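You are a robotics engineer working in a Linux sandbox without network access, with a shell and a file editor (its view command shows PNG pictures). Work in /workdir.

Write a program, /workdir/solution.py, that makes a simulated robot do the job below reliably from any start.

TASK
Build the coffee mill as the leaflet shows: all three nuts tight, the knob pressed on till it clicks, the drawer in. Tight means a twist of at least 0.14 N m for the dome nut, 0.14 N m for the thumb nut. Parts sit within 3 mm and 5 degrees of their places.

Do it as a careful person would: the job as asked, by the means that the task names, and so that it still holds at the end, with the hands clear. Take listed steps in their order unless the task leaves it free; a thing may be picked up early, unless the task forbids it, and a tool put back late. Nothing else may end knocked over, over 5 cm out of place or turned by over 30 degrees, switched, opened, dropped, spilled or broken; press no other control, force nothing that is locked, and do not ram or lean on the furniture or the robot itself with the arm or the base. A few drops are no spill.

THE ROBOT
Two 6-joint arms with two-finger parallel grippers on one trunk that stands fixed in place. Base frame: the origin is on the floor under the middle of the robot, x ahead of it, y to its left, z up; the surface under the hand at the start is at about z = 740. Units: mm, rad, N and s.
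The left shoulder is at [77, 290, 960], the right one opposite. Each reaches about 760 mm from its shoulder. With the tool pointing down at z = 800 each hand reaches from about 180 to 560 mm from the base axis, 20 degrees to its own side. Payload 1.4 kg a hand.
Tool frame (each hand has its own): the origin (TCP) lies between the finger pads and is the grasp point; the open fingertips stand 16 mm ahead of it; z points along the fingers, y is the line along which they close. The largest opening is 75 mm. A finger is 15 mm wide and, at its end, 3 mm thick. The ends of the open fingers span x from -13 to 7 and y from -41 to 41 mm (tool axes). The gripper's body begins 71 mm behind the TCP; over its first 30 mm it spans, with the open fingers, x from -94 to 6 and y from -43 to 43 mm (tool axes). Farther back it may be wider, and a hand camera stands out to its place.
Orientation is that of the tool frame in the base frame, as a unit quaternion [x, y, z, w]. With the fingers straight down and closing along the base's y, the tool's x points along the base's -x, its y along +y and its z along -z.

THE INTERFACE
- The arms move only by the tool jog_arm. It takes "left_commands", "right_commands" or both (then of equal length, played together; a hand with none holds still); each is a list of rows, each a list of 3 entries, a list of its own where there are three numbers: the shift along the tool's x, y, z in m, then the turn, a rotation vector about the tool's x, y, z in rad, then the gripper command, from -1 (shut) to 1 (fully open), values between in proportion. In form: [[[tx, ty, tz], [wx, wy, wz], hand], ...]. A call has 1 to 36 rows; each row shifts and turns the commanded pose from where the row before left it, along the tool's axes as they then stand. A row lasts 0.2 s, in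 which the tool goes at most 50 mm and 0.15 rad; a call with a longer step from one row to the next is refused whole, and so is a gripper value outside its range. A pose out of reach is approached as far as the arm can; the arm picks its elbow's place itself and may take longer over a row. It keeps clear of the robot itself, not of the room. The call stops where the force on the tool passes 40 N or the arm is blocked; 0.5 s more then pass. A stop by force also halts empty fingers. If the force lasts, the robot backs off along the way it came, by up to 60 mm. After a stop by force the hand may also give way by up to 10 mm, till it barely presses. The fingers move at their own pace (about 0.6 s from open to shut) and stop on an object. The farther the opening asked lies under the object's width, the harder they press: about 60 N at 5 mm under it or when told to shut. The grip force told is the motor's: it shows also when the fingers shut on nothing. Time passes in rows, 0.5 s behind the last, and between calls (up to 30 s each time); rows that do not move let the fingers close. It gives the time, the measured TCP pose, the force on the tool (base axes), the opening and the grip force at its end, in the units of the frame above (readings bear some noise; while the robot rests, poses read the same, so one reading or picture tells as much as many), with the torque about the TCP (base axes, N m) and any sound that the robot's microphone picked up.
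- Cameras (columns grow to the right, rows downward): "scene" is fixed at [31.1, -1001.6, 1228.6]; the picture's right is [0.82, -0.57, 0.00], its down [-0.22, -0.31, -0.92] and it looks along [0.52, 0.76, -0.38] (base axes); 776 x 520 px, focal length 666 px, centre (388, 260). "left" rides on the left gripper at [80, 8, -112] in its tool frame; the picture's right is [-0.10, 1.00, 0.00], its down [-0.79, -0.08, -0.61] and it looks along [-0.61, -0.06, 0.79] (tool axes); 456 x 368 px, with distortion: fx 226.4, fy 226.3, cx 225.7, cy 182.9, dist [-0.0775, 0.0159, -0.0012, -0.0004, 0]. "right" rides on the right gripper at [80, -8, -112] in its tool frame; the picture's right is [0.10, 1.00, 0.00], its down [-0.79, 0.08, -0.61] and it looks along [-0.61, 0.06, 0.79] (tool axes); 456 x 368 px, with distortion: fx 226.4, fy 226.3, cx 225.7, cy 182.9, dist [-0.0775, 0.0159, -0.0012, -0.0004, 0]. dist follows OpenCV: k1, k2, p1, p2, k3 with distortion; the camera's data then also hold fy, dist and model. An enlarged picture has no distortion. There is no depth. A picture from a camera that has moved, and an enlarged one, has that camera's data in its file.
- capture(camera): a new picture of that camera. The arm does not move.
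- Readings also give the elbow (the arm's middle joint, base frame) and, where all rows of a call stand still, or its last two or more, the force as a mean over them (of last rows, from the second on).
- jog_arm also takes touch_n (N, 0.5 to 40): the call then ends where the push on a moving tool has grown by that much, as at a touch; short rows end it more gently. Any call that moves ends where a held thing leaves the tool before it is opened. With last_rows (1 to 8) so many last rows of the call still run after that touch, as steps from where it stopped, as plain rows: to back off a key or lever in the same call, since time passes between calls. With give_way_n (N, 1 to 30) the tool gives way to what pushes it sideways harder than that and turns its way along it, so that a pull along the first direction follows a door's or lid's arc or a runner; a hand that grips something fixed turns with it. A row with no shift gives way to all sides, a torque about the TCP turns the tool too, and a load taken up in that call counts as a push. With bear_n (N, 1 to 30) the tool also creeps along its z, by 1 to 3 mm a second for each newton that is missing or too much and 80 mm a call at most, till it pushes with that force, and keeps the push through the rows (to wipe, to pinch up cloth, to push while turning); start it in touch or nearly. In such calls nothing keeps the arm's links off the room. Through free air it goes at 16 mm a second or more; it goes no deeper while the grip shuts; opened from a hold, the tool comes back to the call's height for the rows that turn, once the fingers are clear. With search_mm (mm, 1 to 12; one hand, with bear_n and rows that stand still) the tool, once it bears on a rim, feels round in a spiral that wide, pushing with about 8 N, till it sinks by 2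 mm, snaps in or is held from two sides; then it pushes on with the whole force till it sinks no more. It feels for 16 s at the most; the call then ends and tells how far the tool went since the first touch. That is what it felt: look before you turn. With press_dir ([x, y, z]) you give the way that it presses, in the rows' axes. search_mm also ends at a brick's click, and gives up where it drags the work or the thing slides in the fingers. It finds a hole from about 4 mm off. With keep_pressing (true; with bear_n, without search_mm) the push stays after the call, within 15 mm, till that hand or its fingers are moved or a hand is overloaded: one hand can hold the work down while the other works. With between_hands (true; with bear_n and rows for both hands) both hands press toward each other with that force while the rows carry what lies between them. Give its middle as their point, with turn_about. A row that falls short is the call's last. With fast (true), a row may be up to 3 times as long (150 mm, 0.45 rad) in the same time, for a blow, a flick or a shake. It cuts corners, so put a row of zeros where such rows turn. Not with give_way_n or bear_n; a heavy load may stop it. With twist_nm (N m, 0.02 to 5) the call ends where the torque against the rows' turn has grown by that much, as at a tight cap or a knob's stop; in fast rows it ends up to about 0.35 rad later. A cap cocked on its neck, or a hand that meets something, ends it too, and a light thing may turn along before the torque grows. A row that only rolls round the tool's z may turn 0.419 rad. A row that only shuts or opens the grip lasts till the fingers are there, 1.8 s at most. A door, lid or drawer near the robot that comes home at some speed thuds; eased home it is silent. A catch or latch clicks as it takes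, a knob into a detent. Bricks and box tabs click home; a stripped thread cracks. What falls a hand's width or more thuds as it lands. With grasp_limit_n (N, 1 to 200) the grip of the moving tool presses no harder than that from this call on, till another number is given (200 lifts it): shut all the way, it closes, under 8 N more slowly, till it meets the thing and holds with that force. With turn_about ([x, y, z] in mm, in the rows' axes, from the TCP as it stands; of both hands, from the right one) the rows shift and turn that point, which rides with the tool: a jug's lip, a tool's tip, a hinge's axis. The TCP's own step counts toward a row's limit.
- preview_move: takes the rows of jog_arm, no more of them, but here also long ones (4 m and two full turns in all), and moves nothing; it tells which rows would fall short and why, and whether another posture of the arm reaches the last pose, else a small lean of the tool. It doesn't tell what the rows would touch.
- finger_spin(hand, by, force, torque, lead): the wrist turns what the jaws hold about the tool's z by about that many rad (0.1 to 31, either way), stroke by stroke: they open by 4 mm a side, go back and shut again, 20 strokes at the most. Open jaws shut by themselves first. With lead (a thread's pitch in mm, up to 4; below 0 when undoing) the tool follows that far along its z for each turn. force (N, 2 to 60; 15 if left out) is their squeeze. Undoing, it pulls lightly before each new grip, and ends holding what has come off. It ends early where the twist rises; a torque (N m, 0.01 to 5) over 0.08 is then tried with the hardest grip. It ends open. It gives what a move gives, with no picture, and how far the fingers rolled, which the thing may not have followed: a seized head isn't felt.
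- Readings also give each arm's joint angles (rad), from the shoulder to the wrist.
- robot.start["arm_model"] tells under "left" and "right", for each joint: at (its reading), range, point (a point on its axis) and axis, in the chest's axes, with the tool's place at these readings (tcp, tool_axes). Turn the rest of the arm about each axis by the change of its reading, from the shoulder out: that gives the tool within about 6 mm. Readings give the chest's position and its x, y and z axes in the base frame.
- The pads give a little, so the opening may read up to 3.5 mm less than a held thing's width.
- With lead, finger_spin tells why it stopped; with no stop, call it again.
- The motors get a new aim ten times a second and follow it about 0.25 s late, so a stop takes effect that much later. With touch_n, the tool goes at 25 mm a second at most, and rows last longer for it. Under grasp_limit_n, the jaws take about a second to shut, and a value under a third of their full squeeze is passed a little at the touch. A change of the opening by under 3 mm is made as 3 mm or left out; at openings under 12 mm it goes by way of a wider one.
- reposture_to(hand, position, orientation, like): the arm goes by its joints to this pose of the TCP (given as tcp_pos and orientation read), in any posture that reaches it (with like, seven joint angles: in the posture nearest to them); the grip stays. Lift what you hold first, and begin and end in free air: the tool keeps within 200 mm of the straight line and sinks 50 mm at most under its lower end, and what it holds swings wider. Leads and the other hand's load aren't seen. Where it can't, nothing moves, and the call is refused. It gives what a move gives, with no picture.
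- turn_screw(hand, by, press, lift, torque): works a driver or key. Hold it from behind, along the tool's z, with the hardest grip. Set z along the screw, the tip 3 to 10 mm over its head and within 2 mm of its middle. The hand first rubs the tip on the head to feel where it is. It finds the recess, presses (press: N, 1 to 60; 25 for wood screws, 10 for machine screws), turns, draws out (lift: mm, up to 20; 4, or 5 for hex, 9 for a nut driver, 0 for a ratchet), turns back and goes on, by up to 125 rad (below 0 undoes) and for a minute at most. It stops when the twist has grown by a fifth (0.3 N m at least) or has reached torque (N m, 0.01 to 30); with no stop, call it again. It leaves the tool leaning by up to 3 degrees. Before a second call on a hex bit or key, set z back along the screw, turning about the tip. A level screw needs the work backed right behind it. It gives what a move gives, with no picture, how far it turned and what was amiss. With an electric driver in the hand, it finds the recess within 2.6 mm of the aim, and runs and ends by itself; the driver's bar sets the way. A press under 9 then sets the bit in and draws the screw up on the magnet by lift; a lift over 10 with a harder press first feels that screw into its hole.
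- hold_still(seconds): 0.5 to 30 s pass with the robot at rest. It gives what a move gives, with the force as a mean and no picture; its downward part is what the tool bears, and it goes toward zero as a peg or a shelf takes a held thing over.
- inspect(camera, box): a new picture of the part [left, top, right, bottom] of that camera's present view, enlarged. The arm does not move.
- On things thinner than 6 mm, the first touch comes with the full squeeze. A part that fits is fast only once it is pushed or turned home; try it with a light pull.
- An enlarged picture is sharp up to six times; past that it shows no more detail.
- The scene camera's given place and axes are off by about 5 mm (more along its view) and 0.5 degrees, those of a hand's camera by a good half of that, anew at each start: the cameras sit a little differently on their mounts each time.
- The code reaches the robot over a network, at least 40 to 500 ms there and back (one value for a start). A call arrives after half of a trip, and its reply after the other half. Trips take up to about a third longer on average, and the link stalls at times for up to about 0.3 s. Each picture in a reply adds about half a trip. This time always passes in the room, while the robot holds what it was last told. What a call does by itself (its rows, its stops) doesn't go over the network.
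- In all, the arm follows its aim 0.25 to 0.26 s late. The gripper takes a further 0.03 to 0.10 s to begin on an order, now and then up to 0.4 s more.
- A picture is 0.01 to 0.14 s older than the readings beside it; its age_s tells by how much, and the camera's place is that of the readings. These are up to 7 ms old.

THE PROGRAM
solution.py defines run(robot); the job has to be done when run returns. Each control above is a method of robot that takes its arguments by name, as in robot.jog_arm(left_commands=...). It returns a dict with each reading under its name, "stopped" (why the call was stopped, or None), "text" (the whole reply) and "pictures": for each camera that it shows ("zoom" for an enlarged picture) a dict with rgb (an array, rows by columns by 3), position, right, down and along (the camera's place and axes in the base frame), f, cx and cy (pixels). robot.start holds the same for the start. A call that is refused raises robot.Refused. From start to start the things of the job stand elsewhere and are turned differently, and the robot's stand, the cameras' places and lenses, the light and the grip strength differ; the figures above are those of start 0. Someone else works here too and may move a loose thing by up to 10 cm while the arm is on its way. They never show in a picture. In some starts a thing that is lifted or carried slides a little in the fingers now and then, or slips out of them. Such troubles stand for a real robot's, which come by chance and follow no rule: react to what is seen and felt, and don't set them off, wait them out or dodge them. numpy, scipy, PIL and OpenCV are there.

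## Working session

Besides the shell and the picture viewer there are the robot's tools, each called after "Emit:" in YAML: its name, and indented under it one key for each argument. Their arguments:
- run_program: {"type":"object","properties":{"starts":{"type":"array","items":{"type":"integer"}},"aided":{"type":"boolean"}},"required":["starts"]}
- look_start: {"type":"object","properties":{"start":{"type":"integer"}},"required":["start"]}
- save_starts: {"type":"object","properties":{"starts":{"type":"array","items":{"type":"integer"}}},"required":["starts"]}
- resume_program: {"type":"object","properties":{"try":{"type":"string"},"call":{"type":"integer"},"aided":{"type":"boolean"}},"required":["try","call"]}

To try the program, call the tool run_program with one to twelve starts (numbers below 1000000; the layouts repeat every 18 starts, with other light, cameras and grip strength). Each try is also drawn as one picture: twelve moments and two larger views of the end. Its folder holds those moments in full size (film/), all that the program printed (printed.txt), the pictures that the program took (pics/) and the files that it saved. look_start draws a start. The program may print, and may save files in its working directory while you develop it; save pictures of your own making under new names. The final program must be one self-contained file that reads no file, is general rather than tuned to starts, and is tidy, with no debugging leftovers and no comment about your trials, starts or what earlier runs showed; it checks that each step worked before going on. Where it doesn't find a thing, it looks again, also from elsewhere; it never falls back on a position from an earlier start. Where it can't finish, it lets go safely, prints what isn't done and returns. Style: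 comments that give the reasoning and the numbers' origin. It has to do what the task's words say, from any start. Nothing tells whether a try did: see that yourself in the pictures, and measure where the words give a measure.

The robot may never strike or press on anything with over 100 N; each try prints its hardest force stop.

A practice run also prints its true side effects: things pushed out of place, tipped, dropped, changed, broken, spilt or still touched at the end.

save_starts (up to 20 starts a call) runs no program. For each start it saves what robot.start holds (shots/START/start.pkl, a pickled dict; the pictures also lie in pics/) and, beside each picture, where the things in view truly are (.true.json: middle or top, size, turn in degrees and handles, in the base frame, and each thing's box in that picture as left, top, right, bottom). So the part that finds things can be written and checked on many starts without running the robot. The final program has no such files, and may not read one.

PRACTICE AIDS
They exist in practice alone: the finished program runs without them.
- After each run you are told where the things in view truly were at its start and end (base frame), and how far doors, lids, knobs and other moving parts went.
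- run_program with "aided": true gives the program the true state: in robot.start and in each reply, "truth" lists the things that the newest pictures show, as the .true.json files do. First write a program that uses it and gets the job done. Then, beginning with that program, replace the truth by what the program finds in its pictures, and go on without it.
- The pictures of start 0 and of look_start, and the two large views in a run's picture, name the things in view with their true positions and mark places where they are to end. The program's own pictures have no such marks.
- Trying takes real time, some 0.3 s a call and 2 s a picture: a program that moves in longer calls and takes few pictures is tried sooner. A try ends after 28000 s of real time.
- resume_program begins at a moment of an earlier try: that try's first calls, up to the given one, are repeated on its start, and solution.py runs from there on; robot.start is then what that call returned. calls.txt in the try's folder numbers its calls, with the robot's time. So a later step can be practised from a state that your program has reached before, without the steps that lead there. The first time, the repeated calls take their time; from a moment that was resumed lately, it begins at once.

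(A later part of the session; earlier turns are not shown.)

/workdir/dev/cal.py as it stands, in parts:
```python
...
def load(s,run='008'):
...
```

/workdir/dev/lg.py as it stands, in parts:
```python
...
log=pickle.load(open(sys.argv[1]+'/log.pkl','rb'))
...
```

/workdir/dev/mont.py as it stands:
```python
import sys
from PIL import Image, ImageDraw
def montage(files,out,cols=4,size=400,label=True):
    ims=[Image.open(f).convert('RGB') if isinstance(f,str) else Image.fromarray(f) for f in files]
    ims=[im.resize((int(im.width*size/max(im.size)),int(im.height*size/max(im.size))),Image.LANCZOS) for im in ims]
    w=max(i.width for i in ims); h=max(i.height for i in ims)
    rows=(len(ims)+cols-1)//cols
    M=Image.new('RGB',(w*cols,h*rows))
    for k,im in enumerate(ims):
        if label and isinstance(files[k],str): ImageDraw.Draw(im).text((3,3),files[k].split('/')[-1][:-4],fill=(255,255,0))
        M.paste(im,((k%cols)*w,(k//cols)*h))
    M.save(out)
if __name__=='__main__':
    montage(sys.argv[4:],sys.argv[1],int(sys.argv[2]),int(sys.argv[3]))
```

Emit:
run_program:
  starts: [36,37,39,44,50,51]
  aided: true

```text
start 36: the program ran to its end; ended at 889 s after 433 calls; force stops 0; side effects: none; picture: runs/044_start36/film.png
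truly, at the start (base frame, mm): mill box middle [538.0, -79.0, 792.0], turned 91.0 degrees; burr spindle middle [494.0, 228.0, 749.0], turned 84.0 degrees; ring burr middle [378.0, -178.0, 756.0], turned -130.0 degrees; mill hopper middle [742.0, 231.0, 771.0], turned -108.0 degrees; hopper lid middle [589.0, 326.0, 748.0], turned -144.0 degrees; spacer sleeve middle [373.0, -48.0, 746.0], turned 115.0 degrees; grind setting ring middle [360.0, 52.0, 744.0], turned -106.0 degrees; mill crank middle [493.0, -565.0, 752.0], turned -64.0 degrees; grounds drawer middle [481.0, -337.0, 760.0], turned -61.0 degrees; thumb nut middle [490.0, 122.0, 746.0], turned 54.0 degrees; thumb nut middle [660.0, -145.0, 746.0], turned -100.0 degrees; dome nut middle [629.0, -285.0, 749.0], turned -88.0 degrees; crank knob middle [323.0, -331.0, 753.0], turned -163.0 degrees
truly, at the end (base frame, mm): mill box middle [400.0, 155.0, 792.0], turned -159.0 degrees; burr spindle middle [517.0, 475.0, 749.0], turned -149.0 degrees; ring burr middle [516.0, 267.0, 756.0], turned -65.0 degrees; mill hopper middle [742.0, 231.0, 771.0], turned -108.0 degrees; hopper lid middle [589.0, 326.0, 748.0], turned -144.0 degrees; spacer sleeve middle [337.0, 539.0, 746.0], turned -113.0 degrees; grind setting ring middle [398.0, 471.0, 744.0], turned -43.0 degrees; mill crank middle [493.0, -565.0, 752.0], turned -64.0 degrees; grounds drawer middle [481.0, -337.0, 760.0], turned -61.0 degrees; thumb nut middle [461.0, 324.0, 746.0], turned 38.0 degrees; thumb nut middle [660.0, -145.0, 746.0], turned -100.0 degrees; dome nut middle [629.0, -285.0, 749.0], turned -88.0 degrees; crank knob middle [323.0, -331.0, 753.0], turned -163.0 degrees
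Trying again: the spindle is not where it should be.
Trying again: the spindle is not where it should be.
Trying again: the spindle is not where it should be.
Trying again: the spindle was not found.
Trying again: the spindle was not found.
Trying again: the spindle was not found.

start 37: the program ran to its end; ended at 1157 s after 623 calls; force stops 0; side effects: none; picture: runs/044_start37/film.png
truly, at the start (base frame, mm): mill box middle [564.0, 16.0, 792.0], turned 126.0 degrees; burr spindle middle [387.0, 232.0, 757.0], turned 174.0 degrees; ring burr middle [680.0, 296.0, 756.0], turned -148.0 degrees; mill hopper middle [507.0, 298.0, 771.0], turned 94.0 degrees; hopper lid middle [396.0, 307.0, 748.0], turned 93.0 degrees; spacer sleeve middle [337.0, 85.0, 746.0], turned -79.0 degrees; grind setting ring middle [404.0, 112.0, 744.0], turned -22.0 degrees; mill crank middle [377.0, -13.0, 752.0], turned -73.0 degrees; grounds drawer middle [580.0, -285.0, 760.0], turned 115.0 degrees; thumb nut middle [400.0, -155.0, 746.0], turned -82.0 degrees; thumb nut middle [298.0, -99.0, 746.0], turned -35.0 degrees; dome nut middle [323.0, 257.0, 749.0], turned 168.0 degrees; crank knob middle [418.0, -302.0, 753.0], turned -140.0 degrees
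truly, at the end (base frame, mm): mill box middle [371.0, 131.0, 792.0], turned -166.0 degrees; burr spindle middle [333.0, 411.0, 750.0], turned -122.0 degrees; ring burr middle [680.0, 296.0, 756.0], turned -148.0 degrees; mill hopper middle [507.0, 298.0, 771.0], turned 94.0 degrees; hopper lid middle [384.0, 269.0, 748.0], turned 75.0 degrees; spacer sleeve middle [424.0, 418.0, 746.0], turned -6.0 degrees; grind setting ring middle [334.0, 568.0, 744.0], turned -9.0 degrees; mill crank middle [547.0, 538.0, 752.0], turned 30.0 degrees; grounds drawer middle [580.0, -285.0, 760.0], turned 115.0 degrees; thumb nut middle [400.0, -155.0, 746.0], turned -82.0 degrees; thumb nut middle [298.0, -99.0, 746.0], turned -35.0 degrees; dome nut middle [323.0, 257.0, 749.0], turned 168.0 degrees; crank knob middle [418.0, -302.0, 753.0], turned -140.0 degrees
Trying again: the spindle does not go in.
Trying again: the spindle does not reach its seat.
Trying again: the spindle does not go in.
Trying again: the spindle does not go in.
Trying again: the spindle does not go in.

start 39: the program ran to its end; ended at 814 s after 385 calls; force stops 0; side effects: cm spindle on the floor; picture: runs/044_start39/film.png
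truly, at the start (base frame, mm): mill box middle [627.0, 1.0, 792.0], turned -88.0 degrees; burr spindle middle [415.0, 35.0, 749.0], turned -86.0 degrees; ring burr middle [532.0, 154.0, 756.0], turned 102.0 degrees; mill hopper middle [573.0, 309.0, 771.0], turned -140.0 degrees; hopper lid middle [406.0, 348.0, 748.0], turned 20.0 degrees; spacer sleeve middle [460.0, -94.0, 746.0], turned -104.0 degrees; grind setting ring middle [447.0, 160.0, 744.0], turned 13.0 degrees; mill crank middle [656.0, -220.0, 752.0], turned -133.0 degrees; grounds drawer middle [545.0, -437.0, 760.0], turned 40.0 degrees; thumb nut middle [459.0, -244.0, 746.0], turned -88.0 degrees; thumb nut middle [534.0, -142.0, 746.0], turned 110.0 degrees; dome nut middle [363.0, 158.0, 749.0], turned -70.0 degrees; crank knob middle [397.0, -347.0, 753.0], turned 81.0 degrees
truly, at the end (base frame, mm): mill box middle [396.0, 159.0, 792.0], turned -157.0 degrees; burr spindle middle [172.0, 190.0, 10.0], turned -124.0 degrees; ring burr middle [487.0, 421.0, 756.0], turned 40.0 degrees; mill hopper middle [573.0, 309.0, 771.0], turned -140.0 degrees; hopper lid middle [406.0, 348.0, 748.0], turned 20.0 degrees; spacer sleeve middle [339.0, -28.0, 746.0], turned -133.0 degrees; grind setting ring middle [366.0, 568.0, 744.0], turned 59.0 degrees; mill crank middle [656.0, -220.0, 752.0], turned -133.0 degrees; grounds drawer middle [545.0, -437.0, 760.0], turned 40.0 degrees; thumb nut middle [459.0, -244.0, 746.0], turned -88.0 degrees; thumb nut middle [534.0, -142.0, 746.0], turned 110.0 degrees; dome nut middle [393.0, 477.0, 749.0], turned -6.0 degrees; crank knob middle [397.0, -347.0, 753.0], turned 81.0 degrees
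Trying again: the spindle has slipped out of the fingers.
Trying again: the spindle was not found.
Trying again: the spindle was not found.
Trying again: the spindle was not found.
Trying again: the spindle was not found.
Trying again: the spindle was not found.

start 44: the program ran to its end; ended at 820 s after 385 calls; force stops 0; side effects: none; picture: runs/044_start44/film.png
truly, at the start (base frame, mm): mill box middle [523.0, -102.0, 792.0], turned -94.0 degrees; burr spindle middle [677.0, 122.0, 749.0], turned -51.0 degrees; ring burr middle [318.0, -104.0, 756.0], turned 34.0 degrees; mill hopper middle [630.0, 299.0, 771.0], turned -81.0 degrees; hopper lid middle [506.0, 116.0, 748.0], turned -93.0 degrees; spacer sleeve middle [317.0, 21.0, 746.0], turned 52.0 degrees; grind setting ring middle [626.0, 24.0, 744.0], turned 127.0 degrees; mill crank middle [316.0, -266.0, 752.0], turned 75.0 degrees; grounds drawer middle [511.0, -454.0, 760.0], turned -61.0 degrees; thumb nut middle [424.0, 10.0, 746.0], turned -73.0 degrees; thumb nut middle [384.0, 120.0, 746.0], turned -173.0 degrees; dome nut middle [373.0, -227.0, 749.0], turned -163.0 degrees; crank knob middle [451.0, -263.0, 753.0], turned -8.0 degrees
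truly, at the end (base frame, mm): mill box middle [373.0, 128.0, 792.0], turned -163.0 degrees; burr spindle middle [592.0, 430.0, 754.0], turned -75.0 degrees; ring burr middle [359.0, 302.0, 756.0], turned 170.0 degrees; mill hopper middle [578.0, 338.0, 771.0], turned -69.0 degrees; hopper lid middle [389.0, 481.0, 748.0], turned -121.0 degrees; spacer sleeve middle [420.0, 391.0, 746.0], turned 124.0 degrees; grind setting ring middle [626.0, 24.0, 744.0], turned 127.0 degrees; mill crank middle [316.0, -266.0, 752.0], turned 75.0 degrees; grounds drawer middle [511.0, -454.0, 760.0], turned -61.0 degrees; thumb nut middle [453.0, 301.0, 746.0], turned -142.0 degrees
Trying again: the spindle is not where it should be.
Trying again: the spindle is not where it should be.
Trying again: the spindle is not where it should be.
Trying again: the spindle is not where it should be.
Trying again: the spindle was not found.

start 50: the program ran to its end; ended at 1090 s after 696 calls; force stops 0; side effects: none; picture: runs/044_start50/film.png
truly, at the start (base frame, mm): mill box middle [669.0, 71.0, 792.0], turned -83.0 degrees; burr spindle middle [488.0, 178.0, 749.0], turned 119.0 degrees; ring burr middle [464.0, 37.0, 756.0], turned 33.0 degrees; mill hopper middle [764.0, 335.0, 771.0], turned -33.0 degrees; hopper lid middle [387.0, 351.0, 748.0], turned -26.0 degrees; spacer sleeve middle [421.0, 262.0, 746.0], turned -163.0 degrees; grind setting ring middle [479.0, 309.0, 744.0], turned -85.0 degrees; mill crank middle [622.0, -372.0, 752.0], turned 96.0 degrees; grounds drawer middle [596.0, -187.0, 760.0], turned -91.0 degrees; thumb nut middle [390.0, 200.0, 746.0], turned -144.0 degrees; thumb nut middle [458.0, -112.0, 746.0], turned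 169.0 degrees; dome nut middle [368.0, 255.0, 749.0], turned 99.0 degrees; crank knob middle [482.0, -422.0, 753.0], turned 96.0 degrees
truly, at the end (base frame, mm): mill box middle [399.0, 158.0, 792.0], turned -157.0 degrees; burr spindle middle [400.0, 157.0, 858.0], turned -2.0 degrees; ring burr middle [399.0, 159.0, 824.0], turned -7.0 degrees; mill hopper middle [400.0, 158.0, 860.0], turned -112.0 degrees; hopper lid middle [387.0, 351.0, 748.0], turned -26.0 degrees; grind setting ring middle [479.0, 309.0, 744.0], turned -85.0 degrees; mill crank middle [622.0, -372.0, 752.0], turned 96.0 degrees; grounds drawer middle [596.0, -187.0, 760.0], turned -91.0 degrees; thumb nut middle [393.0, 476.0, 746.0], turned -95.0 degrees; thumb nut middle [458.0, -112.0, 746.0], turned 169.0 degrees; dome nut middle [366.0, 0.0, 749.0], turned 69.0 degrees; crank knob middle [482.0, -422.0, 753.0], turned 96.0 degrees
Trying again: the spindle is not where it should be.
Trying again: the hopper does not go in.
Trying again: the hopper does not go in.

start 51: the program ran to its end; ended at 1247 s after 583 calls; force stops 1, the hardest at 40 N; side effects: cm spindle is still touched; picture: runs/044_start51/film.png
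truly, at the start (base frame, mm): mill box middle [683.0, 60.0, 792.0], turned 84.0 degrees; burr spindle middle [397.0, 237.0, 749.0], turned -6.0 degrees; ring burr middle [568.0, 250.0, 756.0], turned -41.0 degrees; mill hopper middle [724.0, 357.0, 771.0], turned 18.0 degrees; hopper lid middle [534.0, 390.0, 748.0], turned 84.0 degrees; spacer sleeve middle [360.0, 145.0, 746.0], turned 9.0 degrees; grind setting ring middle [565.0, -14.0, 744.0], turned 105.0 degrees; mill crank middle [554.0, -382.0, 752.0], turned -73.0 degrees; grounds drawer middle [488.0, -198.0, 760.0], turned 103.0 degrees; thumb nut middle [417.0, 116.0, 746.0], turned -135.0 degrees; thumb nut middle [511.0, 69.0, 746.0], turned 138.0 degrees; dome nut middle [431.0, -329.0, 749.0], turned 98.0 degrees; crank knob middle [358.0, -385.0, 753.0], turned 175.0 degrees
truly, at the end (base frame, mm): mill box middle [413.0, 136.0, 792.0], turned -168.0 degrees; burr spindle middle [155.0, 571.0, 1001.0], turned -20.0 degrees; ring burr middle [568.0, 250.0, 756.0], turned -41.0 degrees; mill hopper middle [724.0, 357.0, 771.0], turned 18.0 degrees; hopper lid middle [536.0, 393.0, 748.0], turned 84.0 degrees; spacer sleeve middle [420.0, 394.0, 746.0], turned 54.0 degrees; grind setting ring middle [355.0, 575.0, 744.0], turned 145.0 degrees; mill crank middle [554.0, -382.0, 752.0], turned -73.0 degrees; grounds drawer middle [488.0, -198.0, 760.0], turned 103.0 degrees; thumb nut middle [447.0, 303.0, 746.0], turned -112.0 degrees; thumb nut middle [386.0, 484.0, 746.0], turned 100.0 degrees; dome nut middle [431.0, -329.0, 749.0], turned 98.0 degrees; crank knob middle [358.0, -385.0, 753.0], turned 175.0 degrees
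Trying again: the spindle is not where it should be.
Trying again: the spindle is not where it should be.
Trying again: the spindle was not found.
Trying again: the spindle does not go in.
Trying again: the left arm was stopped on its way (out of reach).
Trying again: the spindle does not go in.
Trying again: the spindle does not reach its seat.
While drawing the hands back: the left arm was stopped on its way (stopped in row 13 (left hand): the force on the tool passed its limit at 40 N (the readings are from after the stop); the commanded pose is now the measured one).
```

```bash
cd /workdir && for s in 36 39; do echo "#### $s"; grep -v -e 'located \[True, True\]' runs/044_start$s/out.txt | sed 's/np.float64//; s/array//g; s/  */ /g' | grep -i -e spindle -e '!!' -e '==' -e hauled -e site -e stock | cut -c1-210; done
```

```text
#### 36
[47 71s] stock dome nut MISSING
[47 71s] site [ 391.38 159.44 740. -158. 0. ] ['ring burr', 'thumb nut', 'spindle', 'sleeve', 'setting ring']
[47 71s] plan spindle 4 0 relay ((1.14), 'left', 7, ([423.08, 241.77, 755.48, 81.71, 95. ]), '->', ([361.98, 386.5 , 755.48, 120. , 95. ])) cpu 48
[51 112s] refit spindle 0.34 [-0.34 2.79 0. 0. 0. -1.72] at [422.35 241.33 755.48 82.77 95. ] snap 1
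[69 136s] refit spindle 0.22 [ 0.45 -1.18 0. -0. 0. -0.23] at [362.07 385.48 755.48 122.59 95. ] snap 2
[69 136s] !! TROUBLE the spindle is not where it should be @ set_box>move_aside>put_down>find_again | 
[113 208s] stock dome nut MISSING
[113 208s] site [ 391.38 159.44 740. -158. 0. ] ['ring burr', 'thumb nut', 'sleeve', 'setting ring']
[205 397s] hauled left [ 6.38 0.13 1.62 0.15 -0.95 -0.88] F [ 1.4 0.4 -4.4] w 52.1 None
== checkpoint box: call 212 t=404.2 cpu=92
[212 404s] plan spindle 4 2 relay ((2.15), 'left', 6, ([363.55, 384.8 , 755.48, 120.61, 95. ]), '->', ([ 543.5 , 421.98, 755.48, -150. , 95. ])) cpu 93
[215 409s] refit spindle 0.41 [ 3.11 -2.32 0. -0. -0. -0.03] at [363.38 385.75 755.48 120.58 95. ] snap 13
[239 440s] refit spindle 0.2 [ 0.36 -0.17 0. -0. -0. -0.76] at [ 539.55 413.54 755.48 -153.44 95. ] snap 14
[239 440s] !! TROUBLE the spindle is not where it should be @ set_spindle>bring>fetch>put_down>find_again | 
[286 517s] stock spindle off 12 dome nut MISSING
[286 517s] plan spindle 8 2 direct ((1.05), 'left', 3, ([ 536.69, 417.27, 755.48, -152.05, 95. ]), '->', ([395.58, 159.58, 790.5 , -8.62, 0. ])) cpu 133
[290 558s] refit spindle 0.26 [ 1.88 0.29 0. 0. -0. 1.2 ] at [ 541.84 427.36 755.48 -150.85 95. ] snap 15
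[290 558s] !! TROUBLE the spindle is not where it should be @ set_spindle>bring>fetch>pick>take>find_again | 
[336 635s] stock spindle MISSING dome nut MISSING
[336 635s] !! TROUBLE the spindle was not found @ set_spindle>part | 
[383 745s] stock spindle MISSING dome nut MISSING
[383 745s] !! TROUBLE the spindle was not found @ set_spindle>part | 
[430 853s] stock spindle MISSING dome nut MISSING
[430 853s] !! TROUBLE the spindle was not found @ set_spindle>part | 
!! GAVE UP spindle
== end 888.6
#### 39
[45 71s] stock
[45 71s] site [ 391.38 159.14 740. -158. 0. ] ['ring burr', 'spindle', 'sleeve', 'setting ring', 'dome nut']
[62 128s] plan spindle 8 0 relay ((1.22), 'left', 3, ([478.17, 40.6 , 755.48, -84.81, 95. ]), '->', ([568.02, 513.5 , 755.48, -60. , 95. ])) cpu 53
[65 134s] refit spindle 0.39 [ 2.29 -0.46 0. 0. -0. -0.17] at [473.92 40.14 755.48 -84.99 95. ] snap 3
[72 146s] !! TROUBLE the spindle has slipped out of the fingers @ set_box>move_aside>put_down>go>travel>carry | stopped in row 8 (left hand): the held thing left the tool; the commanded pose is now the measured
[118 224s] stock spindle MISSING
[118 224s] site [ 391.38 159.14 740. -158. 0. ] ['ring burr', 'sleeve', 'setting ring']
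[200 395s] hauled left [ 1.39 1.01 0.52 0.16 -0.08 1.18] F [ 0.1 -1. -0.9] w 52.2 None
== checkpoint box: call 207 t=402.9 cpu=95
[207 403s] !! TROUBLE the spindle was not found @ set_spindle>part | 
[251 479s] stock spindle MISSING
[251 479s] !! TROUBLE the spindle was not found @ set_spindle>part | 
[295 584s] stock spindle MISSING
[295 584s] !! TROUBLE the spindle was not found @ set_spindle>part | 
[339 685s] stock spindle MISSING
[339 685s] !! TROUBLE the spindle was not found @ set_spindle>part | 
[383 785s] stock spindle MISSING
[383 785s] !! TROUBLE the spindle was not found @ set_spindle>part | 
!! GAVE UP spindle
== end 814.3
```

```bash
cd /workdir && cat src/55_find.py | sed -n 1,75p; cat src/25_shapes.py | sed -n 120,195p
```

```text
# ---------------------------------------------------------------------------------------------
# Finding the parts
# ---------------------------------------------------------------------------------------------

PAINTS = ["red", "brown", "wood", "brass", "black", "steel"]
LOOKS = {paint: np.eye(6, dtype=np.float32)[k] for k, paint in enumerate(PAINTS)}
LOOKS["steel"] = np.float32([0, 0, 0, 0, 0.8, 1])
LOOKS["dark"] = np.float32([0, 0, 0, 0, 1, 0.7])
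LOOKS["black"] = np.float32([0, 0, 0, 0, 1, 0.3])
LOOKS["any"] = np.ones(6, np.float32)
CUTS = {"box": (6, 84), "drawer": (4, 32), "hopper": (5, 40), "ring burr": (4, 30), "lid": (1,),
        "crank": (4,), "setting ring": (4,), "knob": (13,), "spindle": (8,)}
MISTAKEN = {"spindle": 2, "crank": 2, "drawer": 4, "knob": 6}       # turns that the votes can't tell apart
# Largest and plainest first, since each one found explains away its pixels.
INVENTORY = ["box", "drawer", "hopper", "lid", "stand", "crank", "ring burr", "knob", "thumb nut",
             "thumb nut", "spindle", "sleeve", "setting ring", "dome nut"]


def leeway(name, T, solids=()):
    """How a part on the table may be off. The long spindle may rest with its tip on another."""
    middle = apply(T, SHAPES[name].middle)
    ways = [np.eye(6)[:, :2] * 6, lever([EZ], middle, T[:3, 3]) * (0.3 if name == "knob" else 0.08)]
    if name == "spindle" and any(SHAPES[name].gap(T, *solid) < 3 for solid in solids):
        ways.append(lever([unit(np.cross(EZ, T[:3, 2]))], apply(T, (0, 0, 7)), T[:3, 3]) * 0.06)
    return np.hstack(ways)


def seek(name, T, views, blockers=()):
    """The best agreement and its pose, of those on a grid round T. The grid spans 16 mm each way
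    for a small part and 40 mm for the box."""
    shape, middle = SHAPES[name], apply(T, SHAPES[name].middle)
    grain = np.clip(shape.radius / 35, 1.2, 3)
    shifts = np.insert(np.mgrid[-8:9, -8:9].reshape(2, -1).T, 2, 0, 1) * 1.7 * grain
    turnings = np.arange(-4, 5) * 1.7 * grain / shape.radius if name in ALIKE or name in LYING else [0]
    scores = agreement(shape, T, views, blockers, turnings, shifts, grain)
    row, column = np.unravel_index(scores.argmax(), scores.shape)
    return scores.max(), pose(middle + shifts[column], rot(EZ * turnings[row])) @ shifted(T, -middle)


def faced(T, views):
    """The box's pose turned by quarters, so that its front and studs are where the views show them.

    A front that would be in view but isn't there counts against a turn, so a hidden one is found too."""
    def front(T):
        squarely = [unit(apply(T, SHAPES["front"].middle) - view.eye) @ T[:3, 1] for view in views]
        scores = [agreement(SHAPES["front"], T, [view]).item() for view in views]
        return sum(max(weight, 0) * (score - 0.25) for weight, score in zip(squarely, scores) if score)

    T = max(T @ turns(4)[:2], key=lambda T: agreement(SHAPES["studs"], T, views))
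    return max(T @ turns(2), key=front)


class Finder:
    """Finds parts on the table in pictures of known pose.

    A place inside a part shows that part's paint in every picture. So all pictures vote on the
    paint at each place, a part's cross-section is matched to the votes, and the best few places
    are put to the test by fitting the part's edges."""

    CELL = 2 * TableMap.CELL

    def __init__(self, table, views):
        self.table, self.views, self.solids = table, views, []
        self.grid = table.points(np.moveaxis(np.mgrid[:table.SHAPE[0]:2, :table.SHAPE[1]:2], 0, -1) + 0.5)
        self.on_table = table.inside(self.grid) > -5
        self.paints, self.worths = zip(*map(self.paints_in, views))

    def paints_in(self, view):
        """The share of each paint (0 to 255) where the picture falls on the table, and its worth."""
        image, worth = self.table.lay(view)
        light = np.log(image + 1)
        small, worth = light[::4, ::4], worth[::2, ::2] * (worth[::2, ::2] > 0.2)
        bare = (worth[::2, ::2] > 0) & self.on_table[::2, ::2] & (np.ptp(small, axis=-1) < 0.4)
    """The offset along each normal of the likeliest edge within reach px, and its strength."""
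    step = max(reach / 8, 0.7)
    offsets = np.arange(-9, 10) * step
    light = np.log(sample(view.blurred(0.7 * 2 ** round(np.log2(step / 0.7))),
                          pixels[:, None] + offsets[:, None] * normals[:, None]) + 15)
    slope = norm(light[:, 2:] - light[:, :-2]) / np.sqrt(3)
    low, mid, high = slope[:, :-2], slope[:, 1:-1], slope[:, 2:]
    offsets = offsets[2:-2] + step * (low - high) / np.minimum(2 * (low + high - 2 * mid), -1e-6)
    strength = np.where((mid >= low) & (mid > high), mid ** 2 / (mid ** 2 + 0.08 ** 2), 0)
    best = np.argmax(np.sqrt(mid) * strength * np.exp(-1.5 * (offsets / reach) ** 2), 1)
    rows = np.arange(len(best))
    return np.clip(offsets[rows, best], -9 * step, 9 * step), strength[rows, best]


def fit(shape, T, views, freedom, reach, blockers=()):
    """Move a shape from T until its edges lie on those in the pictures, up to reach mm away.

    The columns of freedom are the changes of pose that are likely (one standard deviation).
    Gives the pose, and the share of the visible outline that the pictures bear out."""
    start, x = T, np.zeros(freedom.shape[1])
    middle = apply(T, shape.middle)
    scales = [view.scale_at(middle) for view in views]
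    rounds = int(np.log(max(reach * max(scales, default=0) / 2.5, 1)) / np.log(1.5)) + 3
    for k in range(rounds):
        if k % 3 == 0:
            outlines = [shape.outline(T, view, blockers) for view in views]
        H, pull, borne = np.eye(len(x)), -x, []
        for view, scale, (points, along) in zip(views, scales, outlines):
            if len(points) < 8:
                continue
            world = apply(T, points)
            pixels = view.project(world)
            normals = unit(view.project(world + 0.1 * along @ T[:3, :3].T) - pixels) @ QUARTER_TURN
            span = max(reach * scale / 1.5 ** k, 2.5)
            offsets, strength = edges_near(view, pixels, normals, span)
            push = np.stack([np.sum((view.project(world + 0.1 * e) - pixels) * normals, -1) / 0.1
                             for e in np.eye(3)], -1)
            J = np.c_[push, np.cross(world - T[:3, 3], push)] @ freedom
            weight, step = strength, np.zeros(len(x))
            for _ in range(4):      # neighbouring points err alike, so each counts for little
                gain = J.T * weight / (span / 2) ** 2
                step = np.linalg.solve(np.eye(len(x)) + gain @ J, gain @ offsets - x)
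                weight = strength / (1 + ((offsets - J @ step) / (span / 4)) ** 2)
            H, pull = H + gain @ J, pull + gain @ offsets
            borne.append(strength * (np.abs(offsets) < max(1.0, 0.4 * scale)))
        if not borne:
            return start, 0.0
        x = x + np.linalg.solve(H, pull)
        T = nudged(start, freedom @ x)
    return T, np.concatenate(borne).mean()


def agreement(shape, T, views, blockers=(), turnings=(0,), shifts=np.zeros((1, 3)), grain=1.2):
    """How well the pictures' edges run along a shape's outline: 1 if all do, 0 if by chance.

    It is given for each small turn about the vertical (rows) and each shift (columns)."""
    middle, total, count = apply(T, shape.middle), np.zeros((len(turnings), len(shifts))), 30
    for view in views:
        points, along = shape.outline(T, view, blockers, 150)
        if len(points) < 8:
            continue
        shrink = min(1 / (grain * view.scale_at(middle)), 1)
        field = view.edge_field(2 ** (round(2 * np.log2(shrink)) / 2))
        moves = view.project(middle + shifts) - view.project(middle)
        for row, angle in zip(total, turnings):
            S = pose(middle, rot(EZ * angle)) @ shifted(T, -middle)
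            pixels = view.project(apply(S, points))
            x, y = unit(view.project(apply(S, points + 0.1 * along)) - pixels).T
            pixels = pixels + moves[:, None]
            values = sample(field, (pixels + 0.5) * field.shape[1::-1] / view.size - 0.5)
            row += np.einsum("sp,spk,pk->s", view.shows(pixels), values, np.c_[y * y - x * x, -2 * x * y])
        count += len(points)
    return total / count


QUARTER_TURN = np.array([[0.0, 1.0], [-1.0, 0.0]])
```

```bash
cd /workdir && python dev/mont.py v/a.png 3 560 runs/044_start36/snaps/001* runs/044_start36/snaps/002* runs/044_start36/snaps/013* runs/044_start36/snaps/014* runs/044_start36/snaps/015* runs/044_start39/snaps/003*; sed -n 50,110p runs/044_start39/out.txt | head -0; grep -n -A8 'plan spindle' runs/044_start39/out.txt | sed 's/np.float64//; s/array//g; s/  */ /g' | cut -c1-250
```

```text
9:[62 128s] plan spindle 8 0 relay ((1.22), 'left', 3, ([478.17, 40.6 , 755.48, -84.81, 95. ]), '->', ([568.02, 513.5 , 755.48, -60. , 95. ])) cpu 53
10-[65 134s] refit spindle 0.39 [ 2.29 -0.46 0. 0. -0. -0.17] at [473.92 40.14 755.48 -84.99 95. ] snap 3
11-[69 140s] shut left [-0.44 0.21 -0.04 0. 0.07 0.06] F [-0.5 0.2 -0.1] w 9.0 
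12-[71 143s] lifted left [-0.81 0.52 -3.09 0.18 0.16 0.02] F [ 0.3 -0.5 -1.8] w 9.0 
13-[72 146s] !! TROUBLE the spindle has slipped out of the fingers @ set_box>move_aside>put_down>go>travel>carry | stopped in row 8 (left hand): the held thing left the tool; the commanded pose is now the measured one
14-[118 224s] stock spindle MISSING
15-[118 224s] site [ 391.38 159.14 740. -158. 0. ] ['ring burr', 'sleeve', 'setting ring']
16-[118 224s] plan setting ring 7 0 relay ((0.9), 'left', 0, ([443.72, 159.78, 740. , -0.91, 0. ]), '->', ([360., 570., 740., 45., 0.])) cpu 91
17-[121 260s] refit setting ring 0.71 [-0.17 0.09 0. 0. 0. -0.19] at [443.55 159.87 740. -1.09 0. ] snap 4
```

View /workdir/v/a.png

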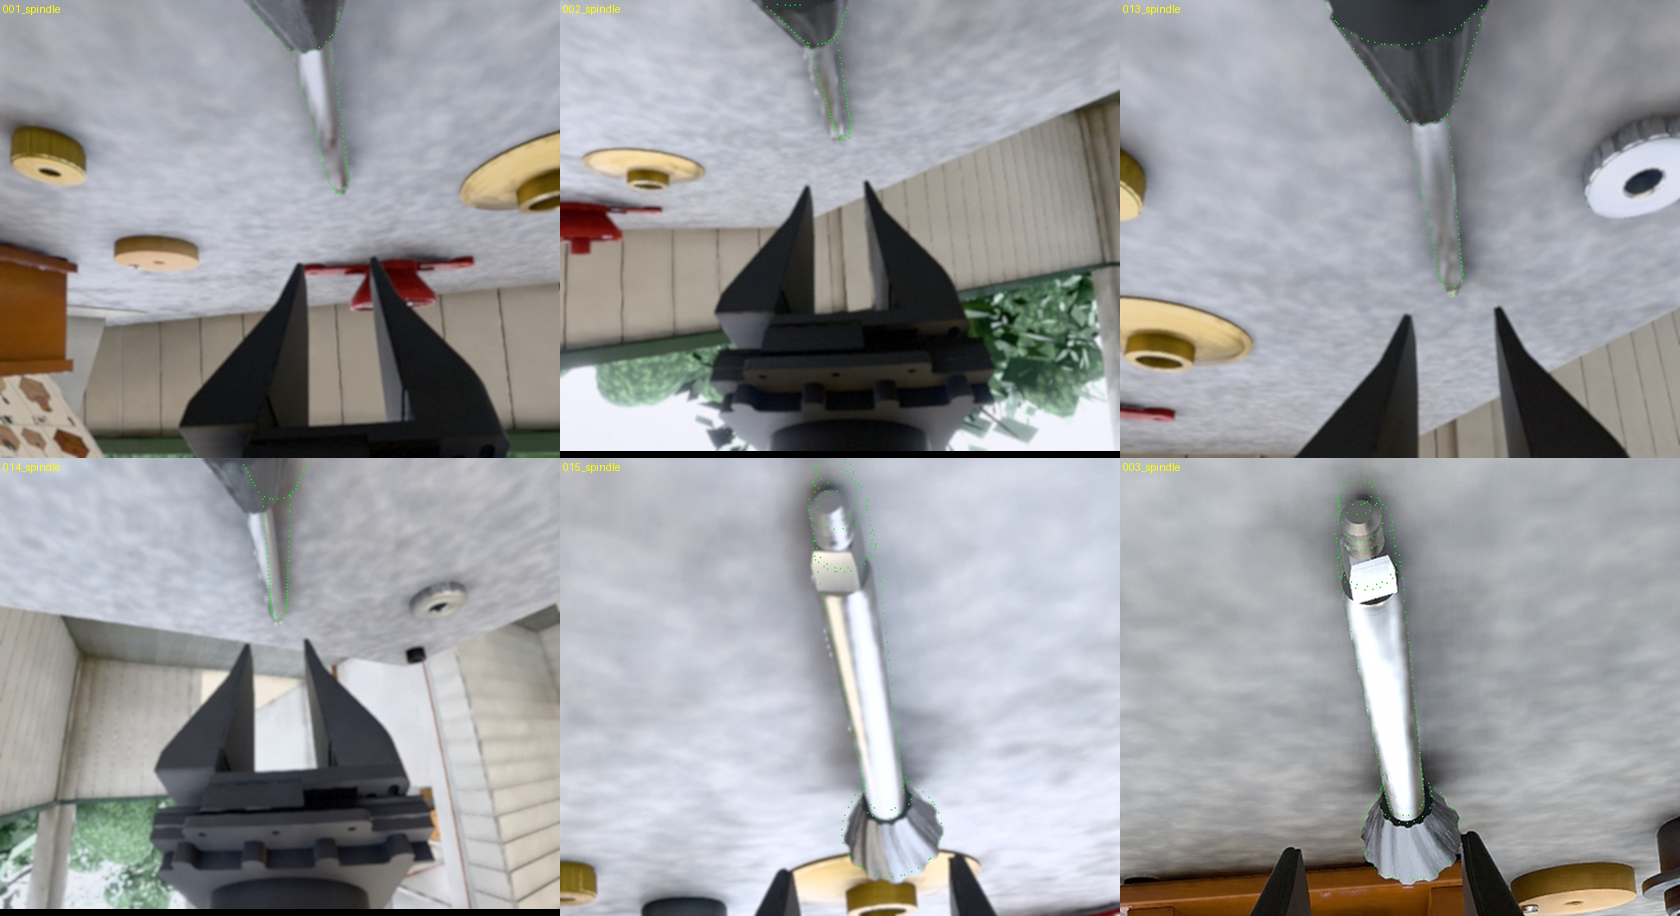

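```bash
cd /workdir && cat dev/lg.py; sed -n 66,76p runs/044_start39/calls.txt | cut -c1-250; python - <<'EOF'
import pickle, numpy as np
L=pickle.load(open('runs/044_start39/log.pkl','rb'))
for n,name,k,r in L[67:74]:
    print(n,name,len(k.get('left_commands',[])),r['time'],r['left_tcp_pos'],r['left_grip_width'],r['left_grasp_force'],[ (t['centre'],t.get('tilt')) for t in r.get('truth') or [] if 'spindle' in t['name']])
print(L[71][3]['text'])
print(np.round([np.r_[np.array(x[0])*1000,x[1],x[2]] for x in L[71][2]['left_commands']],2))
EOF
```

```text
from off import *
log=pickle.load(open(sys.argv[1]+'/log.pkl','rb'))
for n,name,k,r in log:
    if int(sys.argv[2])<=n<=int(sys.argv[3]):
        s=[x for x in('left','right') if x+'_commands' in k]
        if s: s=s[0]; print(n,r['time'],s,len(k[s+'_commands']),r[s+'_tcp_pos'],r[s+'_joint angles'],r[s+'_wrist_force'],r[s+'_wrist_torque'],r[s+'_grip_width'],extra(r)[:600])
        else: print(n,name,k)
66 136.0 s jog_arm
67 137.8 s jog_arm
68 138.8 s jog_arm
69 140.3 s jog_arm
70 141.1 s jog_arm
71 143.1 s jog_arm
72 145.6 s jog_arm
73 147.2 s jog_arm
74 149.3 s jog_arm
75 151.3 s jog_arm
76 152.7 s jog_arm
68 jog_arm 2 138.8 [369.5, 20.8, 762.8] 28.3 0.1 [([415.0, 35.0, 749.0], 95)]
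69 jog_arm 3 140.3 [369.1, 20.0, 762.8] 9.0 56.8 [([415.0, 36.0, 750.0], 95)]
70 jog_arm 1 141.1 [369.5, 20.3, 763.0] 9.0 56.6 [([415.0, 36.0, 750.0], 95)]
71 jog_arm 7 143.1 [369.7, 22.1, 800.1] 9.0 57.5 [([415.0, 37.0, 786.0], 95)]
72 jog_arm 21 145.6 [517.9, 250.9, 878.5] 0.0 41.1 [([408.0, 230.0, 750.0], 95)]
73 jog_arm 4 147.2 [517.8, 251.2, 877.6] 14.0 0.1 [([202.0, 183.0, 75.0], 89)]
74 jog_arm 7 149.3 [484.6, 240.6, 906.8] 14.0 0.0 [([172.0, 190.0, 10.0], 95)]
time: 145.6
left_tcp_pos: [517.9, 250.9, 878.5]
left_orientation: [-0.189, 0.87, 0.011, 0.456]
left_wrist_force: [2.5, -0.2, -0.5]
left_wrist_torque: [0.02, 0.03, 0.08]
left_grip_width: 0.0
left_grasp_force: 41.1
left_joint angles: [0.19, 0.304, 0.0, 2.171, -0.234, 1.915, 0.45]
left_elbow: [156.9, 280.9, 1212.0]
right_tcp_pos: [129.2, -552.3, 1008.0]
right_orientation: [0.604, 0.796, -0.014, 0.014]
right_wrist_force: [0.2, -0.7, 0.2]
right_wrist_torque: [0.0, 0.01, 0.01]
right_grip_width: 75.0
right_grasp_force: 0.1
right_joint angles: [-1.299, 0.096, 0.0, 1.607, 1.4, 1.576, 0.0]
right_elbow: [72.0, -344.0, 1223.1]
left joints allow a turn about the tool's z of: [2.618, -1.571]
chest position: [0.0, -0.2, 960.0]
chest axes: [[1.0, 0.0, 0.0], [0.0, 1.0, 0.0], [0.0, 0.0, 1.0]]
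stopped in row 8 (left hand): the held thing left the tool; the commanded pose is now the measured one
[[-9.520e+00  8.110e+00  4.470e+00  1.000e-02  0.000e+00 -1.000e-02
  -1.000e+00]
 [-2.185e+01  1.614e+01  1.063e+01 -1.000e-02 -1.000e-02 -3.000e-02
  -1.000e+00]
 [-3.072e+01  2.465e+01  1.371e+01 -2.000e-02 -2.000e-02 -4.000e-02
  -1.000e+00]
 [-3.025e+01  2.633e+01  1.220e+01 -2.000e-02 -2.000e-02 -3.000e-02
  -1.000e+00]
 [-2.923e+01  2.762e+01  1.062e+01 -2.000e-02 -3.000e-02 -3.000e-02
  -1.000e+00]
 [-2.838e+01  2.914e+01  9.210e+00 -2.000e-02 -3.000e-02 -3.000e-02
  -1.000e+00]
 [-2.747e+01  3.068e+01  7.870e+00 -2.000e-02 -4.000e-02 -2.000e-02
  -1.000e+00]
 [-2.603e+01  3.166e+01  6.490e+00 -2.000e-02 -4.000e-02 -2.000e-02
  -1.000e+00]
 [-2.492e+01  3.306e+01  5.240e+00 -3.000e-02 -4.000e-02 -1.000e-02
  -1.000e+00]
 [-2.354e+01  3.417e+01  4.000e+00 -3.000e-02 -4.000e-02 -1.000e-02
  -1.000e+00]
 [-2.205e+01  3.511e+01  2.800e+00 -3.000e-02 -4.000e-02 -0.000e+00
  -1.000e+00]
 [-2.066e+01  3.623e+01  1.640e+00 -4.000e-02 -5.000e-02  0.000e+00
  -1.000e+00]
 [-1.897e+01  3.683e+01  5.000e-01 -4.000e-02 -5.000e-02  1.000e-02
  -1.000e+00]
 [ 2.029e+01  2.800e+01  1.225e+01 -4.000e-02  4.000e-02  1.000e-02
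  -1.000e+00]
 [ 3.940e+01  3.130e+00  1.351e+01 -1.000e-02  9.000e-02  1.000e-02
  -1.000e+00]
 [ 3.604e+01  1.910e+00  1.422e+01 -2.000e-02  9.000e-02 -0.000e+00
  -1.000e+00]
 [ 2.753e+01  2.410e+00  1.006e+01 -1.000e-02  6.000e-02  1.000e-02
  -1.000e+00]
 [ 1.173e+01  1.000e+00  4.530e+00 -0.000e+00  3.000e-02  0.000e+00
  -1.000e+00]
 [ 0.000e+00  0.000e+00  0.000e+00  0.000e+00  0.000e+00  0.000e+00
  -1.000e+00]
 [ 0.000e+00  0.000e+00  0.000e+00  0.000e+00  0.000e+00  0.000e+00
  -1.000e+00]
 [-7.480e+00 -6.100e-01 -3.090e+00  0.000e+00 -2.000e-02 -0.000e+00
  -1.000e+00]]
```

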